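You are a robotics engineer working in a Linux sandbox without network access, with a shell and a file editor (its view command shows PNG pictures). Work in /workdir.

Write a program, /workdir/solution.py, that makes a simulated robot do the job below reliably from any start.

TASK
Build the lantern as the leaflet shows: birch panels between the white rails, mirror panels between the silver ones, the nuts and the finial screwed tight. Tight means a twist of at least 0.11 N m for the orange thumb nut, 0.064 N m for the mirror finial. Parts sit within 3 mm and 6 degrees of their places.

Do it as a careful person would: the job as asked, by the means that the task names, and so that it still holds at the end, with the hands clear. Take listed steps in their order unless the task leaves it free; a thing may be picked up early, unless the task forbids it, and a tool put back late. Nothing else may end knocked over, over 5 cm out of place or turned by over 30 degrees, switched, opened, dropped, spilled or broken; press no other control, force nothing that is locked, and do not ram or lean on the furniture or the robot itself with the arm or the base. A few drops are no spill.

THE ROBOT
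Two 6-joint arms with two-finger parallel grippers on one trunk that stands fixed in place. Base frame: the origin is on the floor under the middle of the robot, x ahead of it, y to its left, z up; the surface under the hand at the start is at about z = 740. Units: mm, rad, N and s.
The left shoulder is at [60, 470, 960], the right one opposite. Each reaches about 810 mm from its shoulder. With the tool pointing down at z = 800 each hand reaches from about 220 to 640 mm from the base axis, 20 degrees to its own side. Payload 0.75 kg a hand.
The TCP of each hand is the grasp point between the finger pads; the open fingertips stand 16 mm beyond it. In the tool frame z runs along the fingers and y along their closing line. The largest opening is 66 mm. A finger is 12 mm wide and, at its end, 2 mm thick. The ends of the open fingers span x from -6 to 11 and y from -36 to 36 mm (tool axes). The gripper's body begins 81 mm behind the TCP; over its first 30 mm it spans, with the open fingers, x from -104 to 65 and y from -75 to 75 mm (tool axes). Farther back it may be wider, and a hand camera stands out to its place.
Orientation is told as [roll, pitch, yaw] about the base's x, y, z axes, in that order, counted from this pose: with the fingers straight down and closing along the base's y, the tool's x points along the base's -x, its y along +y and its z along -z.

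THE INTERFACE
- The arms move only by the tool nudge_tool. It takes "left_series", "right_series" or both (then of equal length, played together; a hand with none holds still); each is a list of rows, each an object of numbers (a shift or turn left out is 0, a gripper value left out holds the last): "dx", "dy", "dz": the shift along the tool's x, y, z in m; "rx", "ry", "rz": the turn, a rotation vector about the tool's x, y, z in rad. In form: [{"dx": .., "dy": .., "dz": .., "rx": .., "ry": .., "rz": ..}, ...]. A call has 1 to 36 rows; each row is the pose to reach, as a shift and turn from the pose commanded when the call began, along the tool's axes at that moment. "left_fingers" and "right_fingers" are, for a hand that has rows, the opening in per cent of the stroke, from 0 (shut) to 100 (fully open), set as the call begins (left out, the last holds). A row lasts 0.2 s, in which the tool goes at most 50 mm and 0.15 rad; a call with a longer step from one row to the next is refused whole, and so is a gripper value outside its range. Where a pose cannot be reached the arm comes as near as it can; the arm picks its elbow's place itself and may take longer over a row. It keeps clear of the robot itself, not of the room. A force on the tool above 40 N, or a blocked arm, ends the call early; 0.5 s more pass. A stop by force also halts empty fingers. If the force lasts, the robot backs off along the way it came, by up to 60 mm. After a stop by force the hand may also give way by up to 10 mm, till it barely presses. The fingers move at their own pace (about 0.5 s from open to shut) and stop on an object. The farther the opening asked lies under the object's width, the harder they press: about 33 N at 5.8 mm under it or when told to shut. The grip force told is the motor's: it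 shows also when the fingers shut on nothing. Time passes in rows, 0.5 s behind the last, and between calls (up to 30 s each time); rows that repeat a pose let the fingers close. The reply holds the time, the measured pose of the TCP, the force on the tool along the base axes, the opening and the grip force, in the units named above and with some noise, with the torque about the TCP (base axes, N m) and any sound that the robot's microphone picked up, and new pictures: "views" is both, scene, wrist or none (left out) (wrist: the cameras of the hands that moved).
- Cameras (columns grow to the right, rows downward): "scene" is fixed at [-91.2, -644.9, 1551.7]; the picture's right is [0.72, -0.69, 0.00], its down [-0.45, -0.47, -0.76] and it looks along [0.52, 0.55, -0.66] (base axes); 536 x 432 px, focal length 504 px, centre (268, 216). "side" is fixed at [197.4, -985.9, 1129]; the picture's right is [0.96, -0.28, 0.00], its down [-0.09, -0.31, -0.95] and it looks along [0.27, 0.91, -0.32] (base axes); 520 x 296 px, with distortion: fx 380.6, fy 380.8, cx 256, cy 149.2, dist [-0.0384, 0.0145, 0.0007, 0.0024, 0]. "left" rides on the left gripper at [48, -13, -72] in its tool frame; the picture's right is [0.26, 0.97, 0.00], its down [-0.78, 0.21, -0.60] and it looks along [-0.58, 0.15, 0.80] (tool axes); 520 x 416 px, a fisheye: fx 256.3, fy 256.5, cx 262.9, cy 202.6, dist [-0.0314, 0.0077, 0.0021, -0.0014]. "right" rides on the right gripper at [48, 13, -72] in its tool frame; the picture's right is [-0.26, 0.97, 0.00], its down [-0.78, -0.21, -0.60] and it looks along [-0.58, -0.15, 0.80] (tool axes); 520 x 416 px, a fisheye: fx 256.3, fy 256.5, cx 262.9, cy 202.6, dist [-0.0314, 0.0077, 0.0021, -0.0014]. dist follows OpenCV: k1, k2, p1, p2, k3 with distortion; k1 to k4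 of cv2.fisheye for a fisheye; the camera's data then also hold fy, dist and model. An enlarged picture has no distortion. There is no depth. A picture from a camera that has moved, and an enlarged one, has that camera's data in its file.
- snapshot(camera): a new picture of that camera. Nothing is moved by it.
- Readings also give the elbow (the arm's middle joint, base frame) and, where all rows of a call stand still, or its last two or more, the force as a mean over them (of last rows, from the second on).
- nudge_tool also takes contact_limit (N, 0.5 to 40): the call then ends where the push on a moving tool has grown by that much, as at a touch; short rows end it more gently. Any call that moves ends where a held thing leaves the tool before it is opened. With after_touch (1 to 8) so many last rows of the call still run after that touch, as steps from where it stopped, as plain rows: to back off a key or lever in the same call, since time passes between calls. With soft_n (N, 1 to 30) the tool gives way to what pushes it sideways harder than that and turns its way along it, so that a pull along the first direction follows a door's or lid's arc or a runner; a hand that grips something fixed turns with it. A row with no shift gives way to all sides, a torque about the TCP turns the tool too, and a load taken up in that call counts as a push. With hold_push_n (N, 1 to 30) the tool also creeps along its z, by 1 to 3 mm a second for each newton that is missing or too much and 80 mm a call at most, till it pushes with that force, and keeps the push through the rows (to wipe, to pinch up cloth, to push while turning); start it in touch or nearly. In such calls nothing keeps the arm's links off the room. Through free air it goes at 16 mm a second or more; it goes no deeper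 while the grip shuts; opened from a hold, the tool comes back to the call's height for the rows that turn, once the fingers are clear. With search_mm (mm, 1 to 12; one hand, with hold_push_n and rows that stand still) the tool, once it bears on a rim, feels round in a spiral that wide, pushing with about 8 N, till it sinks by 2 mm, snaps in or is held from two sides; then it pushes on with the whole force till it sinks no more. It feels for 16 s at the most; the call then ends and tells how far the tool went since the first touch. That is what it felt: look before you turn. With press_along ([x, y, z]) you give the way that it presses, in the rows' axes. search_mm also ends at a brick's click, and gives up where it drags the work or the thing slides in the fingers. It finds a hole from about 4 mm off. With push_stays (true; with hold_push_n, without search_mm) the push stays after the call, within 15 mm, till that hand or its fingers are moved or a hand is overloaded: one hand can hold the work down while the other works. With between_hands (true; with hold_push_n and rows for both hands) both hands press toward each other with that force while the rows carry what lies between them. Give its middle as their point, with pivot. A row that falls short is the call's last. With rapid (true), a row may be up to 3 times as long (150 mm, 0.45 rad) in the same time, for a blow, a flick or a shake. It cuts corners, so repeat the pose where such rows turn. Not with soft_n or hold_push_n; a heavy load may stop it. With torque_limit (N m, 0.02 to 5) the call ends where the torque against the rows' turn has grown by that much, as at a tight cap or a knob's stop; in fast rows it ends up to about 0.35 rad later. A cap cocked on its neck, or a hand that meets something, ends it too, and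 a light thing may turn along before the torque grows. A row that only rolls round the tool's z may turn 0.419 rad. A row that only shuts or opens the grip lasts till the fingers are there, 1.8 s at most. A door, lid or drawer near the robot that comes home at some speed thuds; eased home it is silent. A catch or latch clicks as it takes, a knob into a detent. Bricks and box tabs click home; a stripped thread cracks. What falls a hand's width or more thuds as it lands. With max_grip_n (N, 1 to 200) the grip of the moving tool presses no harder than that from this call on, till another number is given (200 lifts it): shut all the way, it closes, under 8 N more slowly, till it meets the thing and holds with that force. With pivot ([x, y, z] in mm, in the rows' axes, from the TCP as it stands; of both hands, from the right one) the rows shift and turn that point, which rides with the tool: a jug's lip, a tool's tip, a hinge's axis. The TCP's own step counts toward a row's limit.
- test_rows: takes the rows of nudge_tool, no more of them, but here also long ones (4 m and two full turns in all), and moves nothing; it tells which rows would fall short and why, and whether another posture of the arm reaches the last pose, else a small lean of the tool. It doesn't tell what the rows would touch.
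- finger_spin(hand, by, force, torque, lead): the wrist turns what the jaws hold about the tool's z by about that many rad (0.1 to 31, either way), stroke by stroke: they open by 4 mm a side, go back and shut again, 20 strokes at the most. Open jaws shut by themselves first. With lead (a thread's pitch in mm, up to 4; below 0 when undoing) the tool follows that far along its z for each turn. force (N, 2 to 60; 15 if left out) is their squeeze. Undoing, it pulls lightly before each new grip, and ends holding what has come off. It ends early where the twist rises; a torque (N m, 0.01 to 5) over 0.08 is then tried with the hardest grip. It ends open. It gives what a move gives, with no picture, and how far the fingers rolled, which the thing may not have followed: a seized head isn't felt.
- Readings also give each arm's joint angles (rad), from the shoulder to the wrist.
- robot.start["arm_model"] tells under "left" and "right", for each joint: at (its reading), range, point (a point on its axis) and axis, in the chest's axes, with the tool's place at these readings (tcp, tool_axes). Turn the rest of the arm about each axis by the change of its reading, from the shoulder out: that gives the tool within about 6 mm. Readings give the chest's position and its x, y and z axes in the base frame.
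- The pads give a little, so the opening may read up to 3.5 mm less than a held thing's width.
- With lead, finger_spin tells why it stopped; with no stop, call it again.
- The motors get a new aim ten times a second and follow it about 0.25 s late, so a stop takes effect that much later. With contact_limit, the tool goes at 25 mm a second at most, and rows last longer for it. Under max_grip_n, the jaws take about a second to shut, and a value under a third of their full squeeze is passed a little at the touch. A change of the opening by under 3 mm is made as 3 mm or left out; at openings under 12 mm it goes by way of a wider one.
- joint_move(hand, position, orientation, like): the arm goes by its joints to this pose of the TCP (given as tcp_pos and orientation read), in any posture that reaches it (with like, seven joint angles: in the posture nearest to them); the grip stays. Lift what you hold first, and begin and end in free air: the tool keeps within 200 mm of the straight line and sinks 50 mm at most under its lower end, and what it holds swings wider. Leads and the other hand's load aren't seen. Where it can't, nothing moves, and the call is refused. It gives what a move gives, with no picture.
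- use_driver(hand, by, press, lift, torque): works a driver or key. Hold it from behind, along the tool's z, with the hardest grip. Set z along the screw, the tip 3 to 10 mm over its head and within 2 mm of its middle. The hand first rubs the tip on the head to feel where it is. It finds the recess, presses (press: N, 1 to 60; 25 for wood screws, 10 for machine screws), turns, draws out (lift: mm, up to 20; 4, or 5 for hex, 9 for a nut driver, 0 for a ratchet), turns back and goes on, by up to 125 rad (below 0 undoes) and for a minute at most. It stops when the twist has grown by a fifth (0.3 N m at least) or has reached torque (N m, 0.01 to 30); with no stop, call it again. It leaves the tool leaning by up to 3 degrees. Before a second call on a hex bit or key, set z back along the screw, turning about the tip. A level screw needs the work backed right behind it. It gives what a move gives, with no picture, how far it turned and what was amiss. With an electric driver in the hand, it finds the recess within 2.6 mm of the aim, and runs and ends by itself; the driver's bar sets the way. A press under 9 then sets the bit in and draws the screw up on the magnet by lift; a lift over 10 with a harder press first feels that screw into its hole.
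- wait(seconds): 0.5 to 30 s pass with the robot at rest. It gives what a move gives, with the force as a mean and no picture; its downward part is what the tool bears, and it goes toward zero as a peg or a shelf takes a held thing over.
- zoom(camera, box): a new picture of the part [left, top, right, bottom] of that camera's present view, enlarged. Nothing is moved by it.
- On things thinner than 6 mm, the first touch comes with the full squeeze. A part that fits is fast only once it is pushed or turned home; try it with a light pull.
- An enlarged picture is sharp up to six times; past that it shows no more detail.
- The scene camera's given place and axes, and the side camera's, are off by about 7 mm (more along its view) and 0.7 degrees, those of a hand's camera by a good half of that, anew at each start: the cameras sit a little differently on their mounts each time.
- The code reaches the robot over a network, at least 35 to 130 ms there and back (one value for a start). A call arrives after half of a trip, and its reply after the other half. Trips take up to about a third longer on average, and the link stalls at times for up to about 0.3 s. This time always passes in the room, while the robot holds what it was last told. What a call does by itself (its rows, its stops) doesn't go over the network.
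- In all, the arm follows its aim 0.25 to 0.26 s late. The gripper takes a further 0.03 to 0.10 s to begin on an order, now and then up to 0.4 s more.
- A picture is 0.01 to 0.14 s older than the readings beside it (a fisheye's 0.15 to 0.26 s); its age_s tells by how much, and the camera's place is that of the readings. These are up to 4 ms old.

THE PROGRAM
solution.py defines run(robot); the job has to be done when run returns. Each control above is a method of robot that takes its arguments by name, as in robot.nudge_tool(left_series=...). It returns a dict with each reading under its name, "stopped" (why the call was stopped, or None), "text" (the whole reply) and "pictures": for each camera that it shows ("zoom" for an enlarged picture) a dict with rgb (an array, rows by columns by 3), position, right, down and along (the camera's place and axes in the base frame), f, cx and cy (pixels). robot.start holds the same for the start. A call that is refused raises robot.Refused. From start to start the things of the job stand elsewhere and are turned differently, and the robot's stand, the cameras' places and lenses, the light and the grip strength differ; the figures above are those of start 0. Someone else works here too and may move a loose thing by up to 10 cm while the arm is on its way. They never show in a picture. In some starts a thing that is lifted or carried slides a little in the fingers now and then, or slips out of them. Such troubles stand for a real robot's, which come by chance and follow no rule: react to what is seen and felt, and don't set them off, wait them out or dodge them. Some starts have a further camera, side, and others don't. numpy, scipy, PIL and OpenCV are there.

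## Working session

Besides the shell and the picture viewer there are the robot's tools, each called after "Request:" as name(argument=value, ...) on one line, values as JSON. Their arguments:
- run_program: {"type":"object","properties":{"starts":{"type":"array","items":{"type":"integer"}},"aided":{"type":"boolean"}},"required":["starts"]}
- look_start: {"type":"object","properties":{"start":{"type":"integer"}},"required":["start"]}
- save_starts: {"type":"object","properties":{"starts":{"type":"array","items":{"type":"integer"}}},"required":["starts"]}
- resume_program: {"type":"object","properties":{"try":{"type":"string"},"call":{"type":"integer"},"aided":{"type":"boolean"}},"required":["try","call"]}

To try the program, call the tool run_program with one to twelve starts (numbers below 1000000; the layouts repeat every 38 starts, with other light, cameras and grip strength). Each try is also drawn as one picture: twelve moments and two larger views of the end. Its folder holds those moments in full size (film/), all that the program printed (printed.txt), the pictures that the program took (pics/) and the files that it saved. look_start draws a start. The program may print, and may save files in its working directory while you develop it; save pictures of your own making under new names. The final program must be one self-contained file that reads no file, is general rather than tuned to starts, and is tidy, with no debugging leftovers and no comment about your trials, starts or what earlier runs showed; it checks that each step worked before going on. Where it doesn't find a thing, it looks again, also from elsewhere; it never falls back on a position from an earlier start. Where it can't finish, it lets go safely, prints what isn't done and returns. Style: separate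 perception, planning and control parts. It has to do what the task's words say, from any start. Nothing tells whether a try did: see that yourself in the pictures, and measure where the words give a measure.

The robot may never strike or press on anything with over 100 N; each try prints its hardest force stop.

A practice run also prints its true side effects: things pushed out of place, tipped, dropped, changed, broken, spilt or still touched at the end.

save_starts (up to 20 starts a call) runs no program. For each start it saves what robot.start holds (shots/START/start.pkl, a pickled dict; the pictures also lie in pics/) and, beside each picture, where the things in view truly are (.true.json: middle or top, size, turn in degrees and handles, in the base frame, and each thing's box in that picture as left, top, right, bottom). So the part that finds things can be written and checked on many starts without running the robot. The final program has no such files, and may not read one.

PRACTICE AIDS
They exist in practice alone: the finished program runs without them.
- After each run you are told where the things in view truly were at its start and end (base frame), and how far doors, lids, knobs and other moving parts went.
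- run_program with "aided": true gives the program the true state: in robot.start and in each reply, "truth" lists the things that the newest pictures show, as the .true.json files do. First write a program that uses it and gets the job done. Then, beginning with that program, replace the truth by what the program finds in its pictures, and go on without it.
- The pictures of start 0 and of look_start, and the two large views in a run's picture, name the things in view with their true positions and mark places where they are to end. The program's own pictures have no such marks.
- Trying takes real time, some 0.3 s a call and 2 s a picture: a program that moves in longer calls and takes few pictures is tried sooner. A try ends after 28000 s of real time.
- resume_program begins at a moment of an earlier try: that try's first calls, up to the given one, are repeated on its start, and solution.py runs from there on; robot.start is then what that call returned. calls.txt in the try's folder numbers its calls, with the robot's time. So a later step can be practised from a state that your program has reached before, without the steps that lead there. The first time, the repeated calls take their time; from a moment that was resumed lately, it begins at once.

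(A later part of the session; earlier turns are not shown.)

```bash
cd /workdir && cat src/o_build.py
```

```text
# ======================================================================
# The job: taking parts and putting them in their places
# ======================================================================

class Handler(Lookout):
    """Takes a part up and puts it down, checking each step."""

    HOVER, PROBE, CAUGHT, PULL = 9., 5.5, 1.5, 4.5
    # The play with which the fingers steady a part that is left standing by itself.
    STEADYING = 4.
    # Where a part is tried on the mouth of its place: away from the arm's shoulder and across that.
    PECKS = ((0, 0), (0, 0), (-1.5, 0), (1.3, 0), (-0.7, 1.3), (-0.7, -1.3), (0.7, 1.3), (0.7, -1.3))

    def take(self, move):
        """Picks a part up. Returns the arm that holds it."""
        thing, take = move.thing, move.take
        arm, rise = self.arms[take.side], pickup(thing.kind, thing.pose).way[-1][1]
        thing.pose = take.pose
        self.go(arm, arm.readings(shift(z=rise) @ take.tool), [take.tool], opening=STROKE, rest=1)
        self.check_on(arm, thing)
        tool = thing.pose @ inverse(take.pose) @ take.tool
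        if gap(tool, take.tool)[0] > 8:
            raise Trouble("the %s has moved" % thing.kind.name)
        arm.drive.work_fingers(take.opening)
        arm.glide(shift(z=rise - 8) @ tool, shift(z=self.HOVER) @ tool, speed=45.)
        arm.aim(PAD, apply(tool, PAD), self.HOVER, min(1., (take.opening - take.grasp.width) / 14))
        arm.dip(PAD, apply(tool, PAD)[2])
        arm.grip()
        note("gripped", arm.drive.opening, tw(inverse(tool) @ arm.tool), self.link.reply[arm.side + "_finger_force"])
        if not arm.feels(take.grasp.width) or arm.drive.opening > take.grasp.width + 3:
            arm.let_go(take.opening)
            raise Lost(thing, "the fingers missed the %s" % thing.kind.name)
        self.world.things.remove(thing)
        arm.load = Load(thing, inverse(take.grasp.tool), take.grasp)
        arm.glide(shift(z=rise) @ tool, speed=45.)
        return arm

    def put(self, arm, places):
        """Puts what a hand holds at the first of some places that it can reach."""
        thing = arm.load.thing
        place, put = self.bring(arm, places)
        screw = self.engage(arm, place, put) if place.mouth else None
        if screw:
            self.tighten(arm, screw)
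        else:
            self.lower(arm, place, put.pose)
        arm.drive.relax()
        thing.pose = levelled(screw.pose(screw.angle, 0) if screw else put.pose, place.pose[2, 3])
        thing.placed = screw is not None
        self.world.things.append(thing)
        if not place.mouth:
            arm.let_go(put.grasp.width + self.STEADYING)
        arm.let_go(put.opening if place.mouth else arm.room(thing).widest_opening(arm.tool, put.opening))
        arm.glide(shift(z=min(45., place.way[-1][1] + 15)) @ arm.goal, speed=50.)
        arm.drive.work_fingers(STROKE)
        self.confirm(thing)

    def bring(self, arm, places):
        """Carries a held part to just short of a place, and measures it there. Returns the place and the stance."""
        for _ in range(3):
            place, put = plan_put(self.world, arm.side, arm.load, places)
            turned = [put.pose @ turn_z(-angle) for angle in np.arange(put.sweep, 0, -0.6)]
            tools = [arm.holding(pose) for pose in way_in(place, put) + turned]
            self.go(arm, arm.readings(tools[0]), tools)
            self.watch(arm, place, put.pose, tools)
            arm.glide(arm.holding(last_look(place, put)), speed=70., rest=1)
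            self.check_load(arm)
            if gap(arm.holding(put.pose), put.tool)[0] < 6:
                return place, put
            arm.back_out()
        raise Trouble("the %s doesn't keep still in the hand" % place.kind.name)

    def watch(self, arm, place, pose, tools):
        """Sets the other arm's camera where it sees a part meet its place, clear of some poses of the tool."""
        watcher, kind = arm.other, place.kind
        room = self.world.room(watcher.side, [Hand(arm.side, arm.readings(tool), STROKE, arm.load) for tool in tools])
        meeting = levelled(pose, (place.mouth or 0.) + self.HOVER)
        points = apply(meeting, kind.skin[kind.skin[:, 2] < 12])
        blockers = Solids.join([self.world.solids(), hand_solids(arm.side, arm.load.grasp.width).at(arm.holding(meeting))])
        sight = points.mean(0) - (arm.holding(meeting) @ self.calibration.mount[arm.side])[:3, 3]
        sight /= np.linalg.norm(sight)
        options = watch_postures(room, points, blockers, sight)
        camera = watcher.tool @ self.calibration.mount[watcher.side]
        ray = apply(inverse(camera), points.mean(0))
        sees = ray[1] < 0.25 * ray[2] and np.hypot(*ray[:2]) < 0.6 * ray[2]
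        merit = watch_merit(camera, points, blockers, sight) if sees else -np.inf
        if room.clearance(watcher.tool, STROKE) < 15:
            merit = None
        note("watch", [round(option[0], 1) for option in options], merit)
        for other_merit, q in options:
            if merit is not None and merit > other_merit - 0.3:
                return
            if watcher.can_travel(q):
                return watcher.travel(q, opening=STROKE)
            note("watch blocked", other_merit)
        if merit is None:
            self.park(watcher)

    def engage(self, arm, place, put):
        """Brings a held part down till its place has caught it. On a thread it returns the screw."""
        hover = levelled(put.pose, place.mouth + self.HOVER + 1)
        arm.glide(arm.holding(last_look(place, put)), arm.holding(hover), speed=45.)
        for offset in self.PECKS:
            depth = self.peck(arm, place, put.pose, offset)
            if not put.sweep and depth > self.CAUGHT:
                return None
            if put.sweep and -1.5 < depth < 3.5:
                screw = Screw(arm, put)
                screw.start()
                if self.thread_holds(arm, place):
                    return screw
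            arm.glide(shift(z=hover[2, 3] - arm.held[2, 3]) @ arm.tool, arm.holding(hover), speed=45., rest=1)
            self.check_load(arm)
            if gap(arm.held, hover)[1] > 1 * DEG or gap(arm.held, hover)[0] > 3:
                arm.glide(arm.holding(hover), speed=40.)
        raise Trouble("the %s doesn't go into its place" % place.kind.name)

    def peck(self, arm, place, pose, offset):
        """Sets a held part on the mouth of its place with a light push. Returns how deep it has sunk in."""
        tip = arm.load.in_hand[:3, 3]
        aside = apply(turn_z(heading(pose[:3, 3] - self.calibration.shoulder(arm.side))), (*offset, 0))
        arm.aim(tip, np.r_[(pose[:3, 3] + aside)[:2], place.mouth + 1], self.HOVER, 0.5)
        arm.dip(tip, max(place.mouth - self.PROBE, pose[2, 3] - 0.5 if pose[2, 3] > place.pose[2, 3] + 1 else 0.))
        if not place.kind.thread and -0.3 < place.mouth - arm.held[2, 3] <= self.CAUGHT:
            arm.dip(tip, arm.held[2, 3] - 4)
        note("PECK", place.kind.name, offset, arm.held[:3, 3] - [*pose[:2, 3], place.mouth], tw(inverse(pose) @ arm.held)[3:])
        return place.mouth - arm.held[2, 3] if np.linalg.norm((arm.held - pose)[:2, 3]) < 4 else -np.inf

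    def thread_holds(self, arm, place):
        """Tries a thread with a light pull: the hand is held back, or the loose part under it comes along."""
        before = arm.held[2, 3]
        arm.dip(arm.load.in_hand[:3, 3], before + self.PULL)
        rise = arm.held[2, 3] - before
        note("PULL", rise)
        if rise > self.PULL / 2 and place.on:
            carrier, = self.world.placed(place.on)
            seen = self.check_place(carrier)
            rise -= 0. if seen is None else seen[2, 3] - carrier.pose[2, 3]
        return rise < self.PULL / 2

    def tighten(self, arm, screw):
        """Drives a caught screw home. Where the fingers come off, it makes sure of the part and goes on."""
        thing, arm.load = arm.load.thing, None
        for _ in range(3):
            try:
                return screw.drive_home()
            except Trouble as trouble:
                note("TROUBLE", trouble)
                arm.let_go(screw.put.opening)
                arm.back_out()
            screw.hold, screw.left = screw.grasp.tool, max(screw.left, 0)
            self.go(arm, arm.readings(screw.tool(30.)), rest=1)
            thing.pose = screw.pose(screw.angle, screw.left)
            if self.check_place(thing) is None:
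                raise Lost(thing, "the %s has come off its thread" % thing.kind.name)
            arm.glide(screw.tool(screw.RAISE), speed=30.)
        arm.back_out()
        raise Hopeless("the %s can't be screwed tight" % thing.kind.name)

    def lower(self, arm, place, pose):
        """Lowers a held part, stage by stage, to a pose. If that is on its seat, it is pressed on lightly."""
        end = pose[2, 3] - (3 if pose[2, 3] < place.pose[2, 3] + 1 else 0)
        for _ in range(2):
            height = np.inf
            while height > end and arm.held[2, 3] < height + 8:
                height = max(end, arm.held[2, 3] - 28 if arm.held[2, 3] > end + 34 else end)
                arm.glide(arm.holding(levelled(pose, height)), speed=35.)
                note("lower", height, arm.held[:3, 3] - pose[:3, 3], tw(inverse(pose) @ arm.held)[3:], self.link.reply[arm.side + "_force"])
            off = (arm.held - pose)[:3, 3]
            if off[2] < 2.2 and np.hypot(*off[:2]) < 4:
                return
            arm.drive.relax()
            self.check_load(arm)
        raise Trouble("the %s doesn't go down to its seat" % place.kind.name)

    def confirm(self, thing):
        """Looks at a part that has been let go.

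        If it is neither to be seen there nor anywhere round about, it is where the hand felt it to be.
        """
        seen, others = self.check_place(thing), len(self.world.loose(thing.kind)) - 1
        if thing.placed:
            if seen is not None and seen[2, 3] > thing.pose[2, 3] + 3:
                print("The %s is tight, but seems to stand too high." % thing.kind.name)
        elif seen is not None:
            thing.pose = seen if in_lantern(seen) else levelled(seen, 0.)
        else:
            self.world.things.remove(thing)
            self.search(thing.pose[:3, 3])
            if len(self.world.loose(thing.kind)) <= others:
                self.world.things.append(thing)


class Builder(Handler):
    """Works through the leaflet."""

    TRIES = 9

    def __init__(self, robot):
        super().__init__(robot)
        self.todo = None

    def persist(self, step, tries, seat=None):
        """Repeats a step till it says that it is through, putting right what goes wrong in between."""
        trouble = None
        for _ in range(tries):
            try:
                if trouble:
                    self.recover(trouble, seat)
                trouble = None
                checkpoint(self, seat and seat.kind.name)
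                if step():
                    return
            except Trouble as error:
                trouble = error
                note("TROUBLE", trouble)
        raise Hopeless(trouble or "too many tries")

    def recover(self, trouble, seat):
        """Takes the hands up and, if a part has got lost, looks for it: in its seat, then round about."""
        if isinstance(trouble, Lost) and trouble.thing in self.world.things:
            self.world.things.remove(trouble.thing)
        for arm in sorted(self.arms.values(), key=lambda arm: -arm.tool[2, 3]):
            arm.back_out()
        if isinstance(trouble, Lost):
            near_seat = in_lantern(trouble.thing.pose) and not seat.kind.thread
            seen = self.check_place(Thing(seat.kind, seat.pose), 0.6) if near_seat else None
            if seen is None:
                self.search(trouble.thing.pose[:3, 3])
            else:
                self.world.things.append(Thing(seat.kind, seen))

    def prepare(self):
        self.wake()
        views = []
        for side in ("right", "left"):
            views += self.calibrate(self.arms[side], first=not views)
            self.park(self.arms[side])
        ahead = self.world.from_robot((1, 0, 0))
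        self.todo = [seat for step in leaflet(white_sides(views))
                     for seat in sorted(step, key=lambda seat: -seat.pose[:3, 3] @ ahead)]
        self.survey(views[::4], fallen=False)
        return True

    def build(self):
        while self.todo:
            seat = self.located(self.todo[0])
            self.persist(lambda: self.advance(seat), self.TRIES, seat)
            self.todo.pop(0)

    def located(self, seat):
        """A seat where the part that carries it has come to sit."""
        if seat.on is None:
            return seat
        carrier, = self.world.placed(seat.on)
        aside = apply(carrier.pose, (0, 0, seat.pose[2, 3] - carrier.pose[2, 3]))[:2]
        return seat._replace(pose=shift(*aside) @ seat.pose)

    def filled(self, seat):
        for thing in self.world.loose(seat.kind):
            thing.placed = not seat.kind.thread and sits_in(seat, thing.pose)
        return any(gap(thing.pose, seat.pose)[0] < 8 for thing in self.world.placed(seat.kind))

    def advance(self, seat):
        """Makes one move toward filling a seat. True if it is filled."""
        arm = next((arm for arm in self.arms.values() if arm.load), None)
        if arm:
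            self.put(arm, [seat] + stopovers(self.world, seat.kind))
        elif not self.filled(seat):
            if not self.world.loose(seat.kind):
                self.survey()
            if not self.world.loose(seat.kind):
                raise Hopeless("no %s is to be found" % seat.kind.name)
            move = plan_next(self.world, seat)
            note("PLAN", seat.kind.name, move.take.side, move.cost, np.arccos(-move.put.tool[2, 2]) / DEG, move.place is seat, move.place.pose[:3, 3], move.put.sweep / DEG)
            self.put(self.take(move), [move.place])
        return self.filled(seat)

    def withdraw(self):
        """Sets down what a hand still holds, and takes both hands clear."""
        for arm in sorted(self.arms.values(), key=lambda arm: (not arm.load, -arm.tool[2, 3])):
            try:
                if arm.load:
                    self.put(arm, stopovers(self.world, arm.load.thing.kind))
                self.go(arm, self.parking(arm))
            except Trouble as trouble:
                print("The %s hand stays where it is: %s." % (arm.side, trouble))


def run(robot):
    builder = Builder(robot)
    try:
        builder.persist(builder.prepare, 2)
        builder.build()
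        print("The lantern is built.")
    except (Hopeless, Trouble) as reason:
        undone = Counter(KIT) - Counter(thing.kind for thing in builder.world.placed())
        print("Not finished: %s. Not in place: %s." % (reason, ", ".join("%d x %s" % (count, kind.name)
                                                                         for kind, count in undone.items())))
    builder.withdraw()
```

```bash
cd /workdir && cat src/g_finding.py src/n_look.py
```

```text
# ======================================================================
# Perception: finding things
# ======================================================================

# The mat, the table beside it, and two heights for what has fallen on something.
FALL_LEVELS = (0., -10., 7., 15.)


def upright(pose):
    return pose[2, 2] > 0.999


def on_mat(pose):
    return upright(pose) and abs(pose[2, 3]) < 2.5


def rests_flat(kind, pose):
    """Whether a part stands or lies flat on the mat."""
    return np.abs(pose[2, :3]).max() > 0.999 and abs(apply(pose, kind.skin)[:, 2].min()) < 2.5


def may_overhang(kind):
    """Whether a part is so wide that it may lie aslant over the mat's edge."""
    return kind.radius > 40


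def overhead(view, height, xs, ys):
    """A view redrawn as a map of a level plane, x along the rows, and where that map is valid."""
    size = len(ys), len(xs)
    xs, ys = (cv2.resize(axis[None], (len(axis) // 4, 1))[0] for axis in (xs, ys))
    points = np.stack(np.broadcast_arrays(xs[:, None], ys[None, :], float(height)), -1)
    pixels = view.pixels(apply(inverse(view.pose), points))
    seen = view.sees(points.reshape(-1, 3)).reshape(points.shape[:2])
    return view.sample(cv2.resize(pixels, size)), cv2.resize(cv2.erode(seen.astype(np.uint8), None), size) > 0


def base_candidates(view, level):
    """Poses at which the base's bright rails and ring seem to lie, the likeliest first."""
    step = 1.5
    grid = np.arange(-300, 300, step)
    xs, ys = grid + view.eye[0], grid + view.eye[1]
    colours, valid = overhead(view, level + RAIL_TOP, xs, ys)
    ridges = cv2.morphologyEx(colours.min(2), cv2.MORPH_TOPHAT, np.ones((7, 7), np.uint8)) * valid
    ridges = cv2.GaussianBlur(np.sqrt(ridges), (0, 0), 1.)
    mean, square = (cv2.blur(image, (97, 97))[48:-48, 48:-48] for image in (ridges, ridges ** 2))
    contrast = np.sqrt(np.maximum(square - mean ** 2, 0) + 1)
    x, y = np.mgrid[-48:49, -48:49] * step
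    found = []
    for scale, yaw in itertools.product((0.88, 0.94, 1., 1.06, 1.12), np.arange(-30, 30, 6) * DEG):
        radius, angle = np.hypot(x, y) / scale, (np.arctan2(y, x) - yaw + 30 * DEG) % (60 * DEG) - 30 * DEG
        out, along = radius * np.cos(angle), np.abs(radius * np.sin(angle))
        shape = (radius > RING[0]) & (radius < RING[1])
        for near, far in RAILS:
            shape |= (out > near) & (out < far) & (along < RAIL_HALF)
        shape = cv2.GaussianBlur(shape.astype(np.float32), (0, 0), 1.)
        scores = cv2.matchTemplate(ridges, shape / shape.std(), cv2.TM_CCOEFF) / contrast
        row, column = np.unravel_index(scores.argmax(), scores.shape)
        middle = np.array([xs[row + 48], ys[column + 48], level + RAIL_TOP])
        found.append((scores.max(), shift(*view.eye + (middle - view.eye) / scale - [0, 0, RAIL_TOP]) @ turn_z(yaw)))
    return [pose for _, pose in sorted(found, key=lambda entry: -entry[0])[:4]]


def find_base(view, level):
    """The base's pose in a view whose camera pose is only roughly known; None if it isn't seen."""
    fits = [fit(BARE_BASE, pose, spread((2, 2, 8), (5, 5, 3)), [view]) for pose in base_candidates(view, level)]
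    best = max(fits, key=lambda result: result.match * result.count)
    best = fit(BARE_BASE, best.pose, spread((1, 1, 4), 2), [view])
    return best.pose if best.match > 0.5 and best.count > 150 else None


def long_rods_swapped(views):
    """Whether the long rods stand where the model has the short ones."""
    evidence = np.zeros(2)
    for view, rod in itertools.product(views, range(6)):
        edges = flanks(view.eye, **rod_outline(rod, ROD_TOPS[1] + 6, ROD_TOPS[0] - 2))
        edges = edges[view.sees(edges[:, :3])]
        if len(edges):
            appeal = Trace(view, np.eye(4), edges, np.zeros((6, 6)), 8.).appeal(2.)
            evidence[rod % 2] += appeal[:, appeal.shape[1] // 2].sum()
    return evidence[1] > evidence[0]


def white_sides(views):
    """The three sides with white rails: their flanks are light, the silver ones mirror the dark plate."""
    shades = [[], []]
    for view, side in itertools.product(views, range(6)):
        eye = apply(turn_z(-side * 60 * DEG), view.eye)
        face, out = (RAILS[1, 1], 1) if eye[0] > SLOT else (RAILS[0, 0], -1)
        if abs(eye[0] - face) > 0.3 * eye[2]:
            spots = box([face + 0.5 * out], np.linspace(-15, 15, 7), [(PLATE_TOP + RAIL_TOP) / 2])
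            shades[side % 2] += list(view.colours(apply(turn_z(side * 60 * DEG), spots)).mean(1))
    return list(range(int(np.median(shades[1]) > np.median(shades[0])), 6, 2))


def find_mount(side, pictures):
    """How a hand's camera sits, from the open fingers' outline in several of its pictures."""
    still = dict(pictures[0], rgb=np.mean([picture["rgb"] for picture in pictures], axis=0))
    view = View(still, camera_mount(side), np.zeros((6, 6)))
    outline = Model([], [finger_edges(STROKE)])
    fits = [fit(outline, shift(z=depth), spread((4, 3, 3), 0.5), [view]) for depth in (-9, -3, 3, 9)]
    best = fit(outline, max(fits, key=lambda result: result.match).pose, spread(1.5, 0.5), [view])
    if best.match < 0.6:
        return None
    mount = inverse(best.pose) @ view.pose
    return mount, adjoint(mount).T @ best.information @ adjoint(mount)


def edge_maps(views, height, xs, ys):
    """The edges at a height, as the views agree on them: maps of their direction and of twice it."""
    maps, cover = np.zeros((4, len(xs), len(ys)), np.float32), 0.3
    for view in views:
        colours, valid = overhead(view, height, xs, ys)
        along_x, along_y = (cv2.Sobel(np.sqrt(colours), cv2.CV_32F, *order) / 10 for order in ((0, 1), (1, 0)))
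        steepness = (view.eye[2] - height) / np.sqrt((xs[:, None] - view.eye[0]) ** 2 + (ys - view.eye[1]) ** 2 + 1e4)
        weight = (valid * np.minimum(steepness, 1.5) ** 2).astype(np.float32)
        xx, yy, xy = (np.einsum("ijk,ijk->ij", *pair) for pair in
                      ((along_x, along_x), (along_y, along_y), (along_x, along_y)))
        size = xx + yy + 0.25
        maps[:2] += np.array([along_x @ [1, 1, 1], along_y @ [1, 1, 1]]) * (weight / np.sqrt(3 * size))
        maps[2:] += np.array([xx - yy, 2 * xy]) * (weight / size)
        cover = cover + weight
    return maps / cover


def outline_scores(maps, outline, step):
    """How well an outline lies on the maps' edges with its origin at each spot."""
    half = int(np.abs(outline[:, :2]).max() / step) + 2
    cells = np.rint(outline[:, :2] / step).astype(int).T + half
    outward, shade = np.arctan2(outline[:, 7], outline[:, 6]), outline[:, 9]
    wanted = np.array([-shade * np.cos(outward), -shade * np.sin(outward),
                       (shade == 0) * np.cos(2 * outward), (shade == 0) * np.sin(2 * outward)])
    kernels = np.zeros((4, 2 * half + 1, 2 * half + 1), np.float32)
    np.add.at(kernels, (slice(None), *cells), wanted / len(outline))
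    return sum(cv2.filter2D(plane, -1, kernel, borderType=cv2.BORDER_CONSTANT)
               for plane, kernel in zip(maps, kernels) if kernel.any())


def candidates(rest, level, views, region, count):
    """Spots within the bounds of some points at which a part may rest, with scores, the best first."""
    radius = np.hypot(*rest.outline[:, :2].T).max()
    step = 1.25 if radius < 40 else 2.
    xs, ys = (np.arange(low - radius, high + radius, step) for low, high in zip(region.min(0)[:2], region.max(0)[:2]))
    maps = edge_maps(views, level + rest.outline[0, 2], xs, ys)
    best, best_yaw = np.full(maps.shape[1:], -1., np.float32), np.zeros(maps.shape[1:], np.float32)
    for yaw in np.arange(0, 2 * np.pi / rest.folds, 2 * step / radius) if rest.folds else [0.]:
        scores = outline_scores(maps, moved(rest.outline, turn_z(yaw)), step)
        best_yaw[scores > best] = yaw
        best = np.maximum(best, scores)
    cells = zip(*np.nonzero((best == maximum_filter(best, 17)) & (best > 0.2)))
    return [(best[row, column], shift(xs[row], ys[column], level) @ turn_z(best_yaw[row, column]))
            for row, column in sorted(cells, key=lambda cell: -best[cell])[:count]]


def resting_cov(kind, pose, doubt, flat):
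    """How far a resting part may be off a pose: by `doubt` mm aside and, unless it rests `flat`, up and aslant."""
    points = apply(pose, kind.skin)
    low, high = points.min(0), points.max(0)
    rise, tilt = (0.6, 0.3) if flat else (3., 3.)
    cov = spread((doubt, doubt, rise), (tilt, tilt, 2 * doubt / (high - low)[:2].max() / DEG))
    return carry(inverse(pose) @ shift(*(low + high)[:2] / 2, low[2]), cov)


def fit_resting(kind, guess, views, doubt, flat):
    """Fits a resting part to the three nearest of the views that have it in sight."""
    points = apply(guess, kind.lasting[:, :3])
    near = sorted(views, key=lambda view: np.linalg.norm(view.eye - points.mean(0)))
    near = list(itertools.islice((view for view in near if view.sees(points).mean() > 0.7), 3))
    return fit(kind, guess, resting_cov(kind, guess, doubt, flat), near)


def find_parts(kind, views, region, count, levels):
    """Likely poses of parts of a kind, each with a merit between 0 and 2.

    A part stands on the mat, unless levels are given to which it may have fallen.
    """
    found = []
    for rest, level in itertools.product(kind.rests, levels) if levels else [(kind.rests[0], 0.)]:
        for score, spot in candidates(rest, level, views, region, count + 2 if levels else 3 * count + 3):
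            result = fit_resting(kind, spot @ rest.pose, views, 1.5, flat=level <= 0)
            if may_overhang(kind) and result.match < 0.7:
                result = better(result, fit_resting(kind, spot @ rest.pose, views, 2., flat=False))
            note('cand', kind.name, level, rest.pose[2, 2], score, result.match, result.worst, result.pose[:3, 3]) if levels and score + result.match > .8 else None
            if result.match > 0.42 and (result.worst > 0.3 or upright(rest.pose)):
                spot = result.pose @ inverse(rest.pose)
                pose = levelled(spot, level) @ rest.pose if level <= 0 and upright(spot) else result.pose
                found.append((score + result.match - 0.1 * (level != 0), pose))
    return found


def whiteness(panel, views):
    """The share of a panel's faces that looks white: much of a birch panel's, little of a mirror's."""
    shares = []
    for view in views:
        eye = apply(inverse(panel), view.eye)
        spots = box([2.5 * np.sign(eye[0])], np.linspace(-18, 18, 7), np.linspace(30, 85, 8))
        colours = view.colours(apply(panel, spots))
        if abs(eye[0]) > 0.12 * np.linalg.norm(eye) and len(colours) > 20:
            shares.append(((colours.min(1) > 0.8 * colours.max(1)) & (colours.min(1) > 70)).mean())
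    return np.median(shares) if shares else 0.3


def panel_seen(pose, views, wanted):
    """The kind of a panel. One that lies may mirror the white ceiling, so it is what is still wanted."""
    if not upright(pose) and not (wanted[BIRCH] and wanted[MIRROR]):
        return BIRCH if wanted[BIRCH] else MIRROR
    return BIRCH if whiteness(pose, views) > 0.6 else MIRROR


def right_way_round(kind, pose, views):
    """A lying part's pose, turned end for end if its top is at the other end."""
    if kind.top_mark is None or abs(pose[2, 2]) > 0.7:
        return pose
    near = sorted(views, key=lambda view: np.linalg.norm((view.eye - pose[:3, 3])[:2]))[:3]

    def red(either):
        colours = [view.colours(apply(either, kind.top_mark)) for view in near]
        return np.median(np.vstack(colours + [np.zeros(3)])[:, 0])

    return max((pose, pose @ kind.end_for_end), key=red)


def find_things(views, region, wanted, known, levels):
    """The parts in a region, as pairs of kind and pose: at most the wanted numbers.

    They are taken by their merit, and none may run into another or into the known solids. The finial
    needs less merit, as its sides mirror the mat.
    """
    counts = Counter()
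    for kind, count in wanted.items():
        counts[BIRCH if kind in PANELS else kind] += count
    found = [(merit, kind, pose) for kind, count in counts.items()
             for merit, pose in find_parts(kind, views, region, count, levels)]
    things, left = [], Counter(wanted)
    for merit, kind, pose in sorted(found, key=lambda entry: -entry[0]):
        if kind in PANELS:
            kind = panel_seen(pose, views, left)
        note("found", kind.name, merit, pose[:3, 3], pose[2, 2], left[kind], known.distance(apply(pose, kind.skin)).min())
        clear = (known.distance(apply(pose, kind.skin)).min() > (-3.5 if levels else -1)
                 and known.distance(apply(pose, kind.solids.balls[:1, :3]))[0] > 1)
        if clear and left[kind] > 0 and merit > (0.88 if kind is FINIAL else 1.05):
            things.append((kind, right_way_round(kind, pose, views)))
            known = Solids.join([known, Solids.of([apply(pose, kind.skin)])])
            left[kind] -= 1
    return things


def fit_seen(kind, guess, view):
    """Fits a resting part as one camera sees it: the camera's own error goes into the part's pose."""
    exact = copy.copy(view)
    exact.cov = spread(0.05, 0.02)
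    own = carry(inverse(guess) @ view.pose, view.cov)
    result = fit(kind, guess, own + resting_cov(kind, guess, 3., rests_flat(kind, guess)), [exact])
    if result.match < 0.7:
        cov = own + resting_cov(kind, guess, 3., rests_flat(kind, guess) and not may_overhang(kind))
        result = fit_again(result, kind, [shift(*aside) @ guess for aside in corners(6, 6., 0.)], cov, [exact])
    return result


def fit_held(kind, tool, in_hand, views):
    """Fits a part that a hand holds; it may have slid down in the fingers."""
    guess, pads = tool @ in_hand, inverse(in_hand) @ shift(*PAD)
    result = fit(kind, guess, carry(pads, spread((1.8, 0.8, 1.8), (1.5, 2.5, 1.5))), views)
    slid = [shift(z=-drop) @ guess for drop in (-5, 0, 6, 12, 18)]
    return fit_again(result, kind, slid, carry(pads, spread((3, 1, 3), (1.5, 5, 1.5))), views)


def fit_placed(kind, guess, views):
    """Fits a part that was put in a place; it may have stuck higher up."""
    cov = spread((1, 1, 2), 1.5)
    result = fit(kind, guess, cov, views)
    if result.match < 0.7:
        result = fit_again(result, kind, [shift(z=rise) @ guess for rise in (0, 5, 10, 15)], 3 * cov, views)
    return result


# ======================================================================
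# The job: looking for parts and at them
# ======================================================================

class Lookout(Bench):
    """Finds the parts, and measures them on the mat, in the hand and in their places."""

    SURVEY = {"right": ((-110, -30), (-110, -200), (-110, -380), (90, -380), (90, -200), (90, -30)),
              "left": ((-110, 30), (-110, 200), (-110, 350), (90, 350), (90, 200), (90, 30))}
    TABLE = box((-220, 200), (-490, 430), (0,))
    OFF_TABLE = box((-900, -235), (-900, 900), (-50, 200))

    def missing(self):
        things = self.world.things + [arm.load.thing for arm in self.arms.values() if arm.load]
        return Counter(KIT) - Counter(thing.kind for thing in things)

    def look_over(self, arm, spots, distance, swing=0.):
        views = []
        for spot in spots:
            q = look_posture(arm.room(alone=True), spot, distance, swing, -5 * DEG)
            if q is not None:
                self.go(arm, q, opening=STROKE, rest=1)
                views.append(arm.wide_view())
                self.anchor(views[-1])
        return views

    def strike_out(self, views):
        """Forgets the loose parts that the views show to be gone."""
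        for thing in [thing for kind in KIT for thing in self.world.loose(kind)]:
            among = [self.renewed(view).among(self.world.solids([thing])) for view in views]
            result = fit_resting(thing.kind, thing.pose, among, 2., rests_flat(thing.kind, thing.pose))
            note("still", thing.kind.name, result.match, result.count) if result.match < 0.5 and result.count else None
            if result.count > 100 and result.match < 0.35:
                self.world.things.remove(thing)

    def take_stock(self, views, region, fallen):
        """Adds the missing parts that the views show in a region."""
        views, world = [self.renewed(view) for view in views], self.world
        keep("stock", views=views, region=region, wanted=self.missing(), things=world.things, root=self.calibration.root, truth=Dev.truth)
        levels = FALL_LEVELS + (FRAME_TOP,) * len(world.placed(FRAME)) if fallen else None
        among = [view.among(world.parts()) for view in views]
        taken = Solids.join([world.parts(), Solids.of([world.from_robot(self.OFF_TABLE)])])
        for kind, pose in find_things(among, region, self.missing(), taken, levels):
            world.things.append(Thing(kind, pose))
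            if kind in STANDS and not fallen:
                world.things.append(Thing(STANDS[kind], pose))
        note("missing", {kind.name: count for kind, count in self.missing().items()})

    def survey(self, views=(), fallen=True):
        """Looks over the whole table, again from elsewhere while something is missing."""
        views = list(views)
        for distance, swing, offset in ((340, 0, 0), (270, 25, 45), (290, -25, -45)):
            for side, arm in self.arms.items():
                spots = [self.world.from_robot((ahead + offset / 2, aside + offset, 0)) for ahead, aside in self.SURVEY[side]]
                views += self.look_over(arm, spots, distance, swing * DEG)
            if fallen:
                self.strike_out(views[-16:])
            self.take_stock(views[-16:], self.world.from_robot(self.TABLE), fallen)
            if not self.missing():
                break

    def search(self, place):
        """Looks round a place for what is missing."""
        arm = min(self.arms.values(), key=lambda arm: np.linalg.norm(place - self.calibration.shoulder(arm.side)))
        spots = corners(4, 80., 0.) + [*place[:2], 0]
        self.take_stock(self.look_over(arm, spots, 280.), box((-160, 160), (-160, 160), (0,)) + place, fallen=True)

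    def check_on(self, arm, thing):
        """Measures a loose part with the camera of the hand that is about to take it."""
        kind = thing.kind
        view = arm.close_view(apply(thing.pose, kind.skin * [1.1, 1.1, 1])).among(self.world.solids([thing]))
        result = fit_seen(kind, thing.pose, view)
        note("seen", kind.name, result.match, result.worst, result.count, tw(inverse(thing.pose) @ result.pose))
        keep("seen", views=[view], kind=kind, pose=result.pose, guess=thing.pose)
        if result.match < 0.45 or result.count < 20 or result.worst < 0.2 and not upright(thing.pose):
            raise Lost(thing, "the %s isn't where it was" % kind.name)
        thing.pose = levelled(result.pose) if upright(result.pose) else result.pose

    def close_views(self, thing):
        """Both cameras' enlarged views of a part. At the lantern they take that in too, and are anchored on it."""
        points, views = apply(thing.pose, thing.kind.skin * [1.2, 1.2, 1.1]), []
        if in_lantern(thing.pose):
            points = np.vstack([points] + [other.solids.points for other in self.world.placed()])
            self.calibration.allow_slip()
        for arm in self.arms.values():
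            view = arm.close_view(points)
            if in_lantern(thing.pose):
                self.anchor(view, thing)
            views.append(view.among(self.world.solids([thing])))
        return views

    def check_load(self, arm):
        """Measures how a part sits in a hand."""
        thing = arm.load.thing
        thing.pose = arm.held
        views = self.close_views(thing)
        result = fit_held(thing.kind, arm.tool, arm.load.in_hand, views)
        note("held", thing.kind.name, result.match, result.count, result.pose[:3, 3] - arm.held[:3, 3], tw(inverse(arm.held) @ result.pose)[3:], np.sqrt(np.diag(result.cov))[:3])
        keep("held", views=views, kind=thing.kind, pose=result.pose, guess=arm.held, tool=arm.tool)
        if result.match > 0.4 and result.count > 15:
            arm.load = arm.load._replace(in_hand=inverse(arm.tool) @ result.pose)

    def check_place(self, thing, least_match=0.45):
        """Measures a part that has been let go. Returns its pose, or None if it isn't about where it should be."""
        views = self.close_views(thing)
        result = fit_placed(thing.kind, thing.pose, views)
        note("placed", thing.kind.name, result.match, result.count, tw(inverse(thing.pose) @ result.pose), np.sqrt(np.diag(result.cov))[:3])
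        keep("placed", views=views, kind=thing.kind, pose=result.pose, guess=thing.pose)
        return result.pose if result.match > least_match and result.count > 15 else None
```

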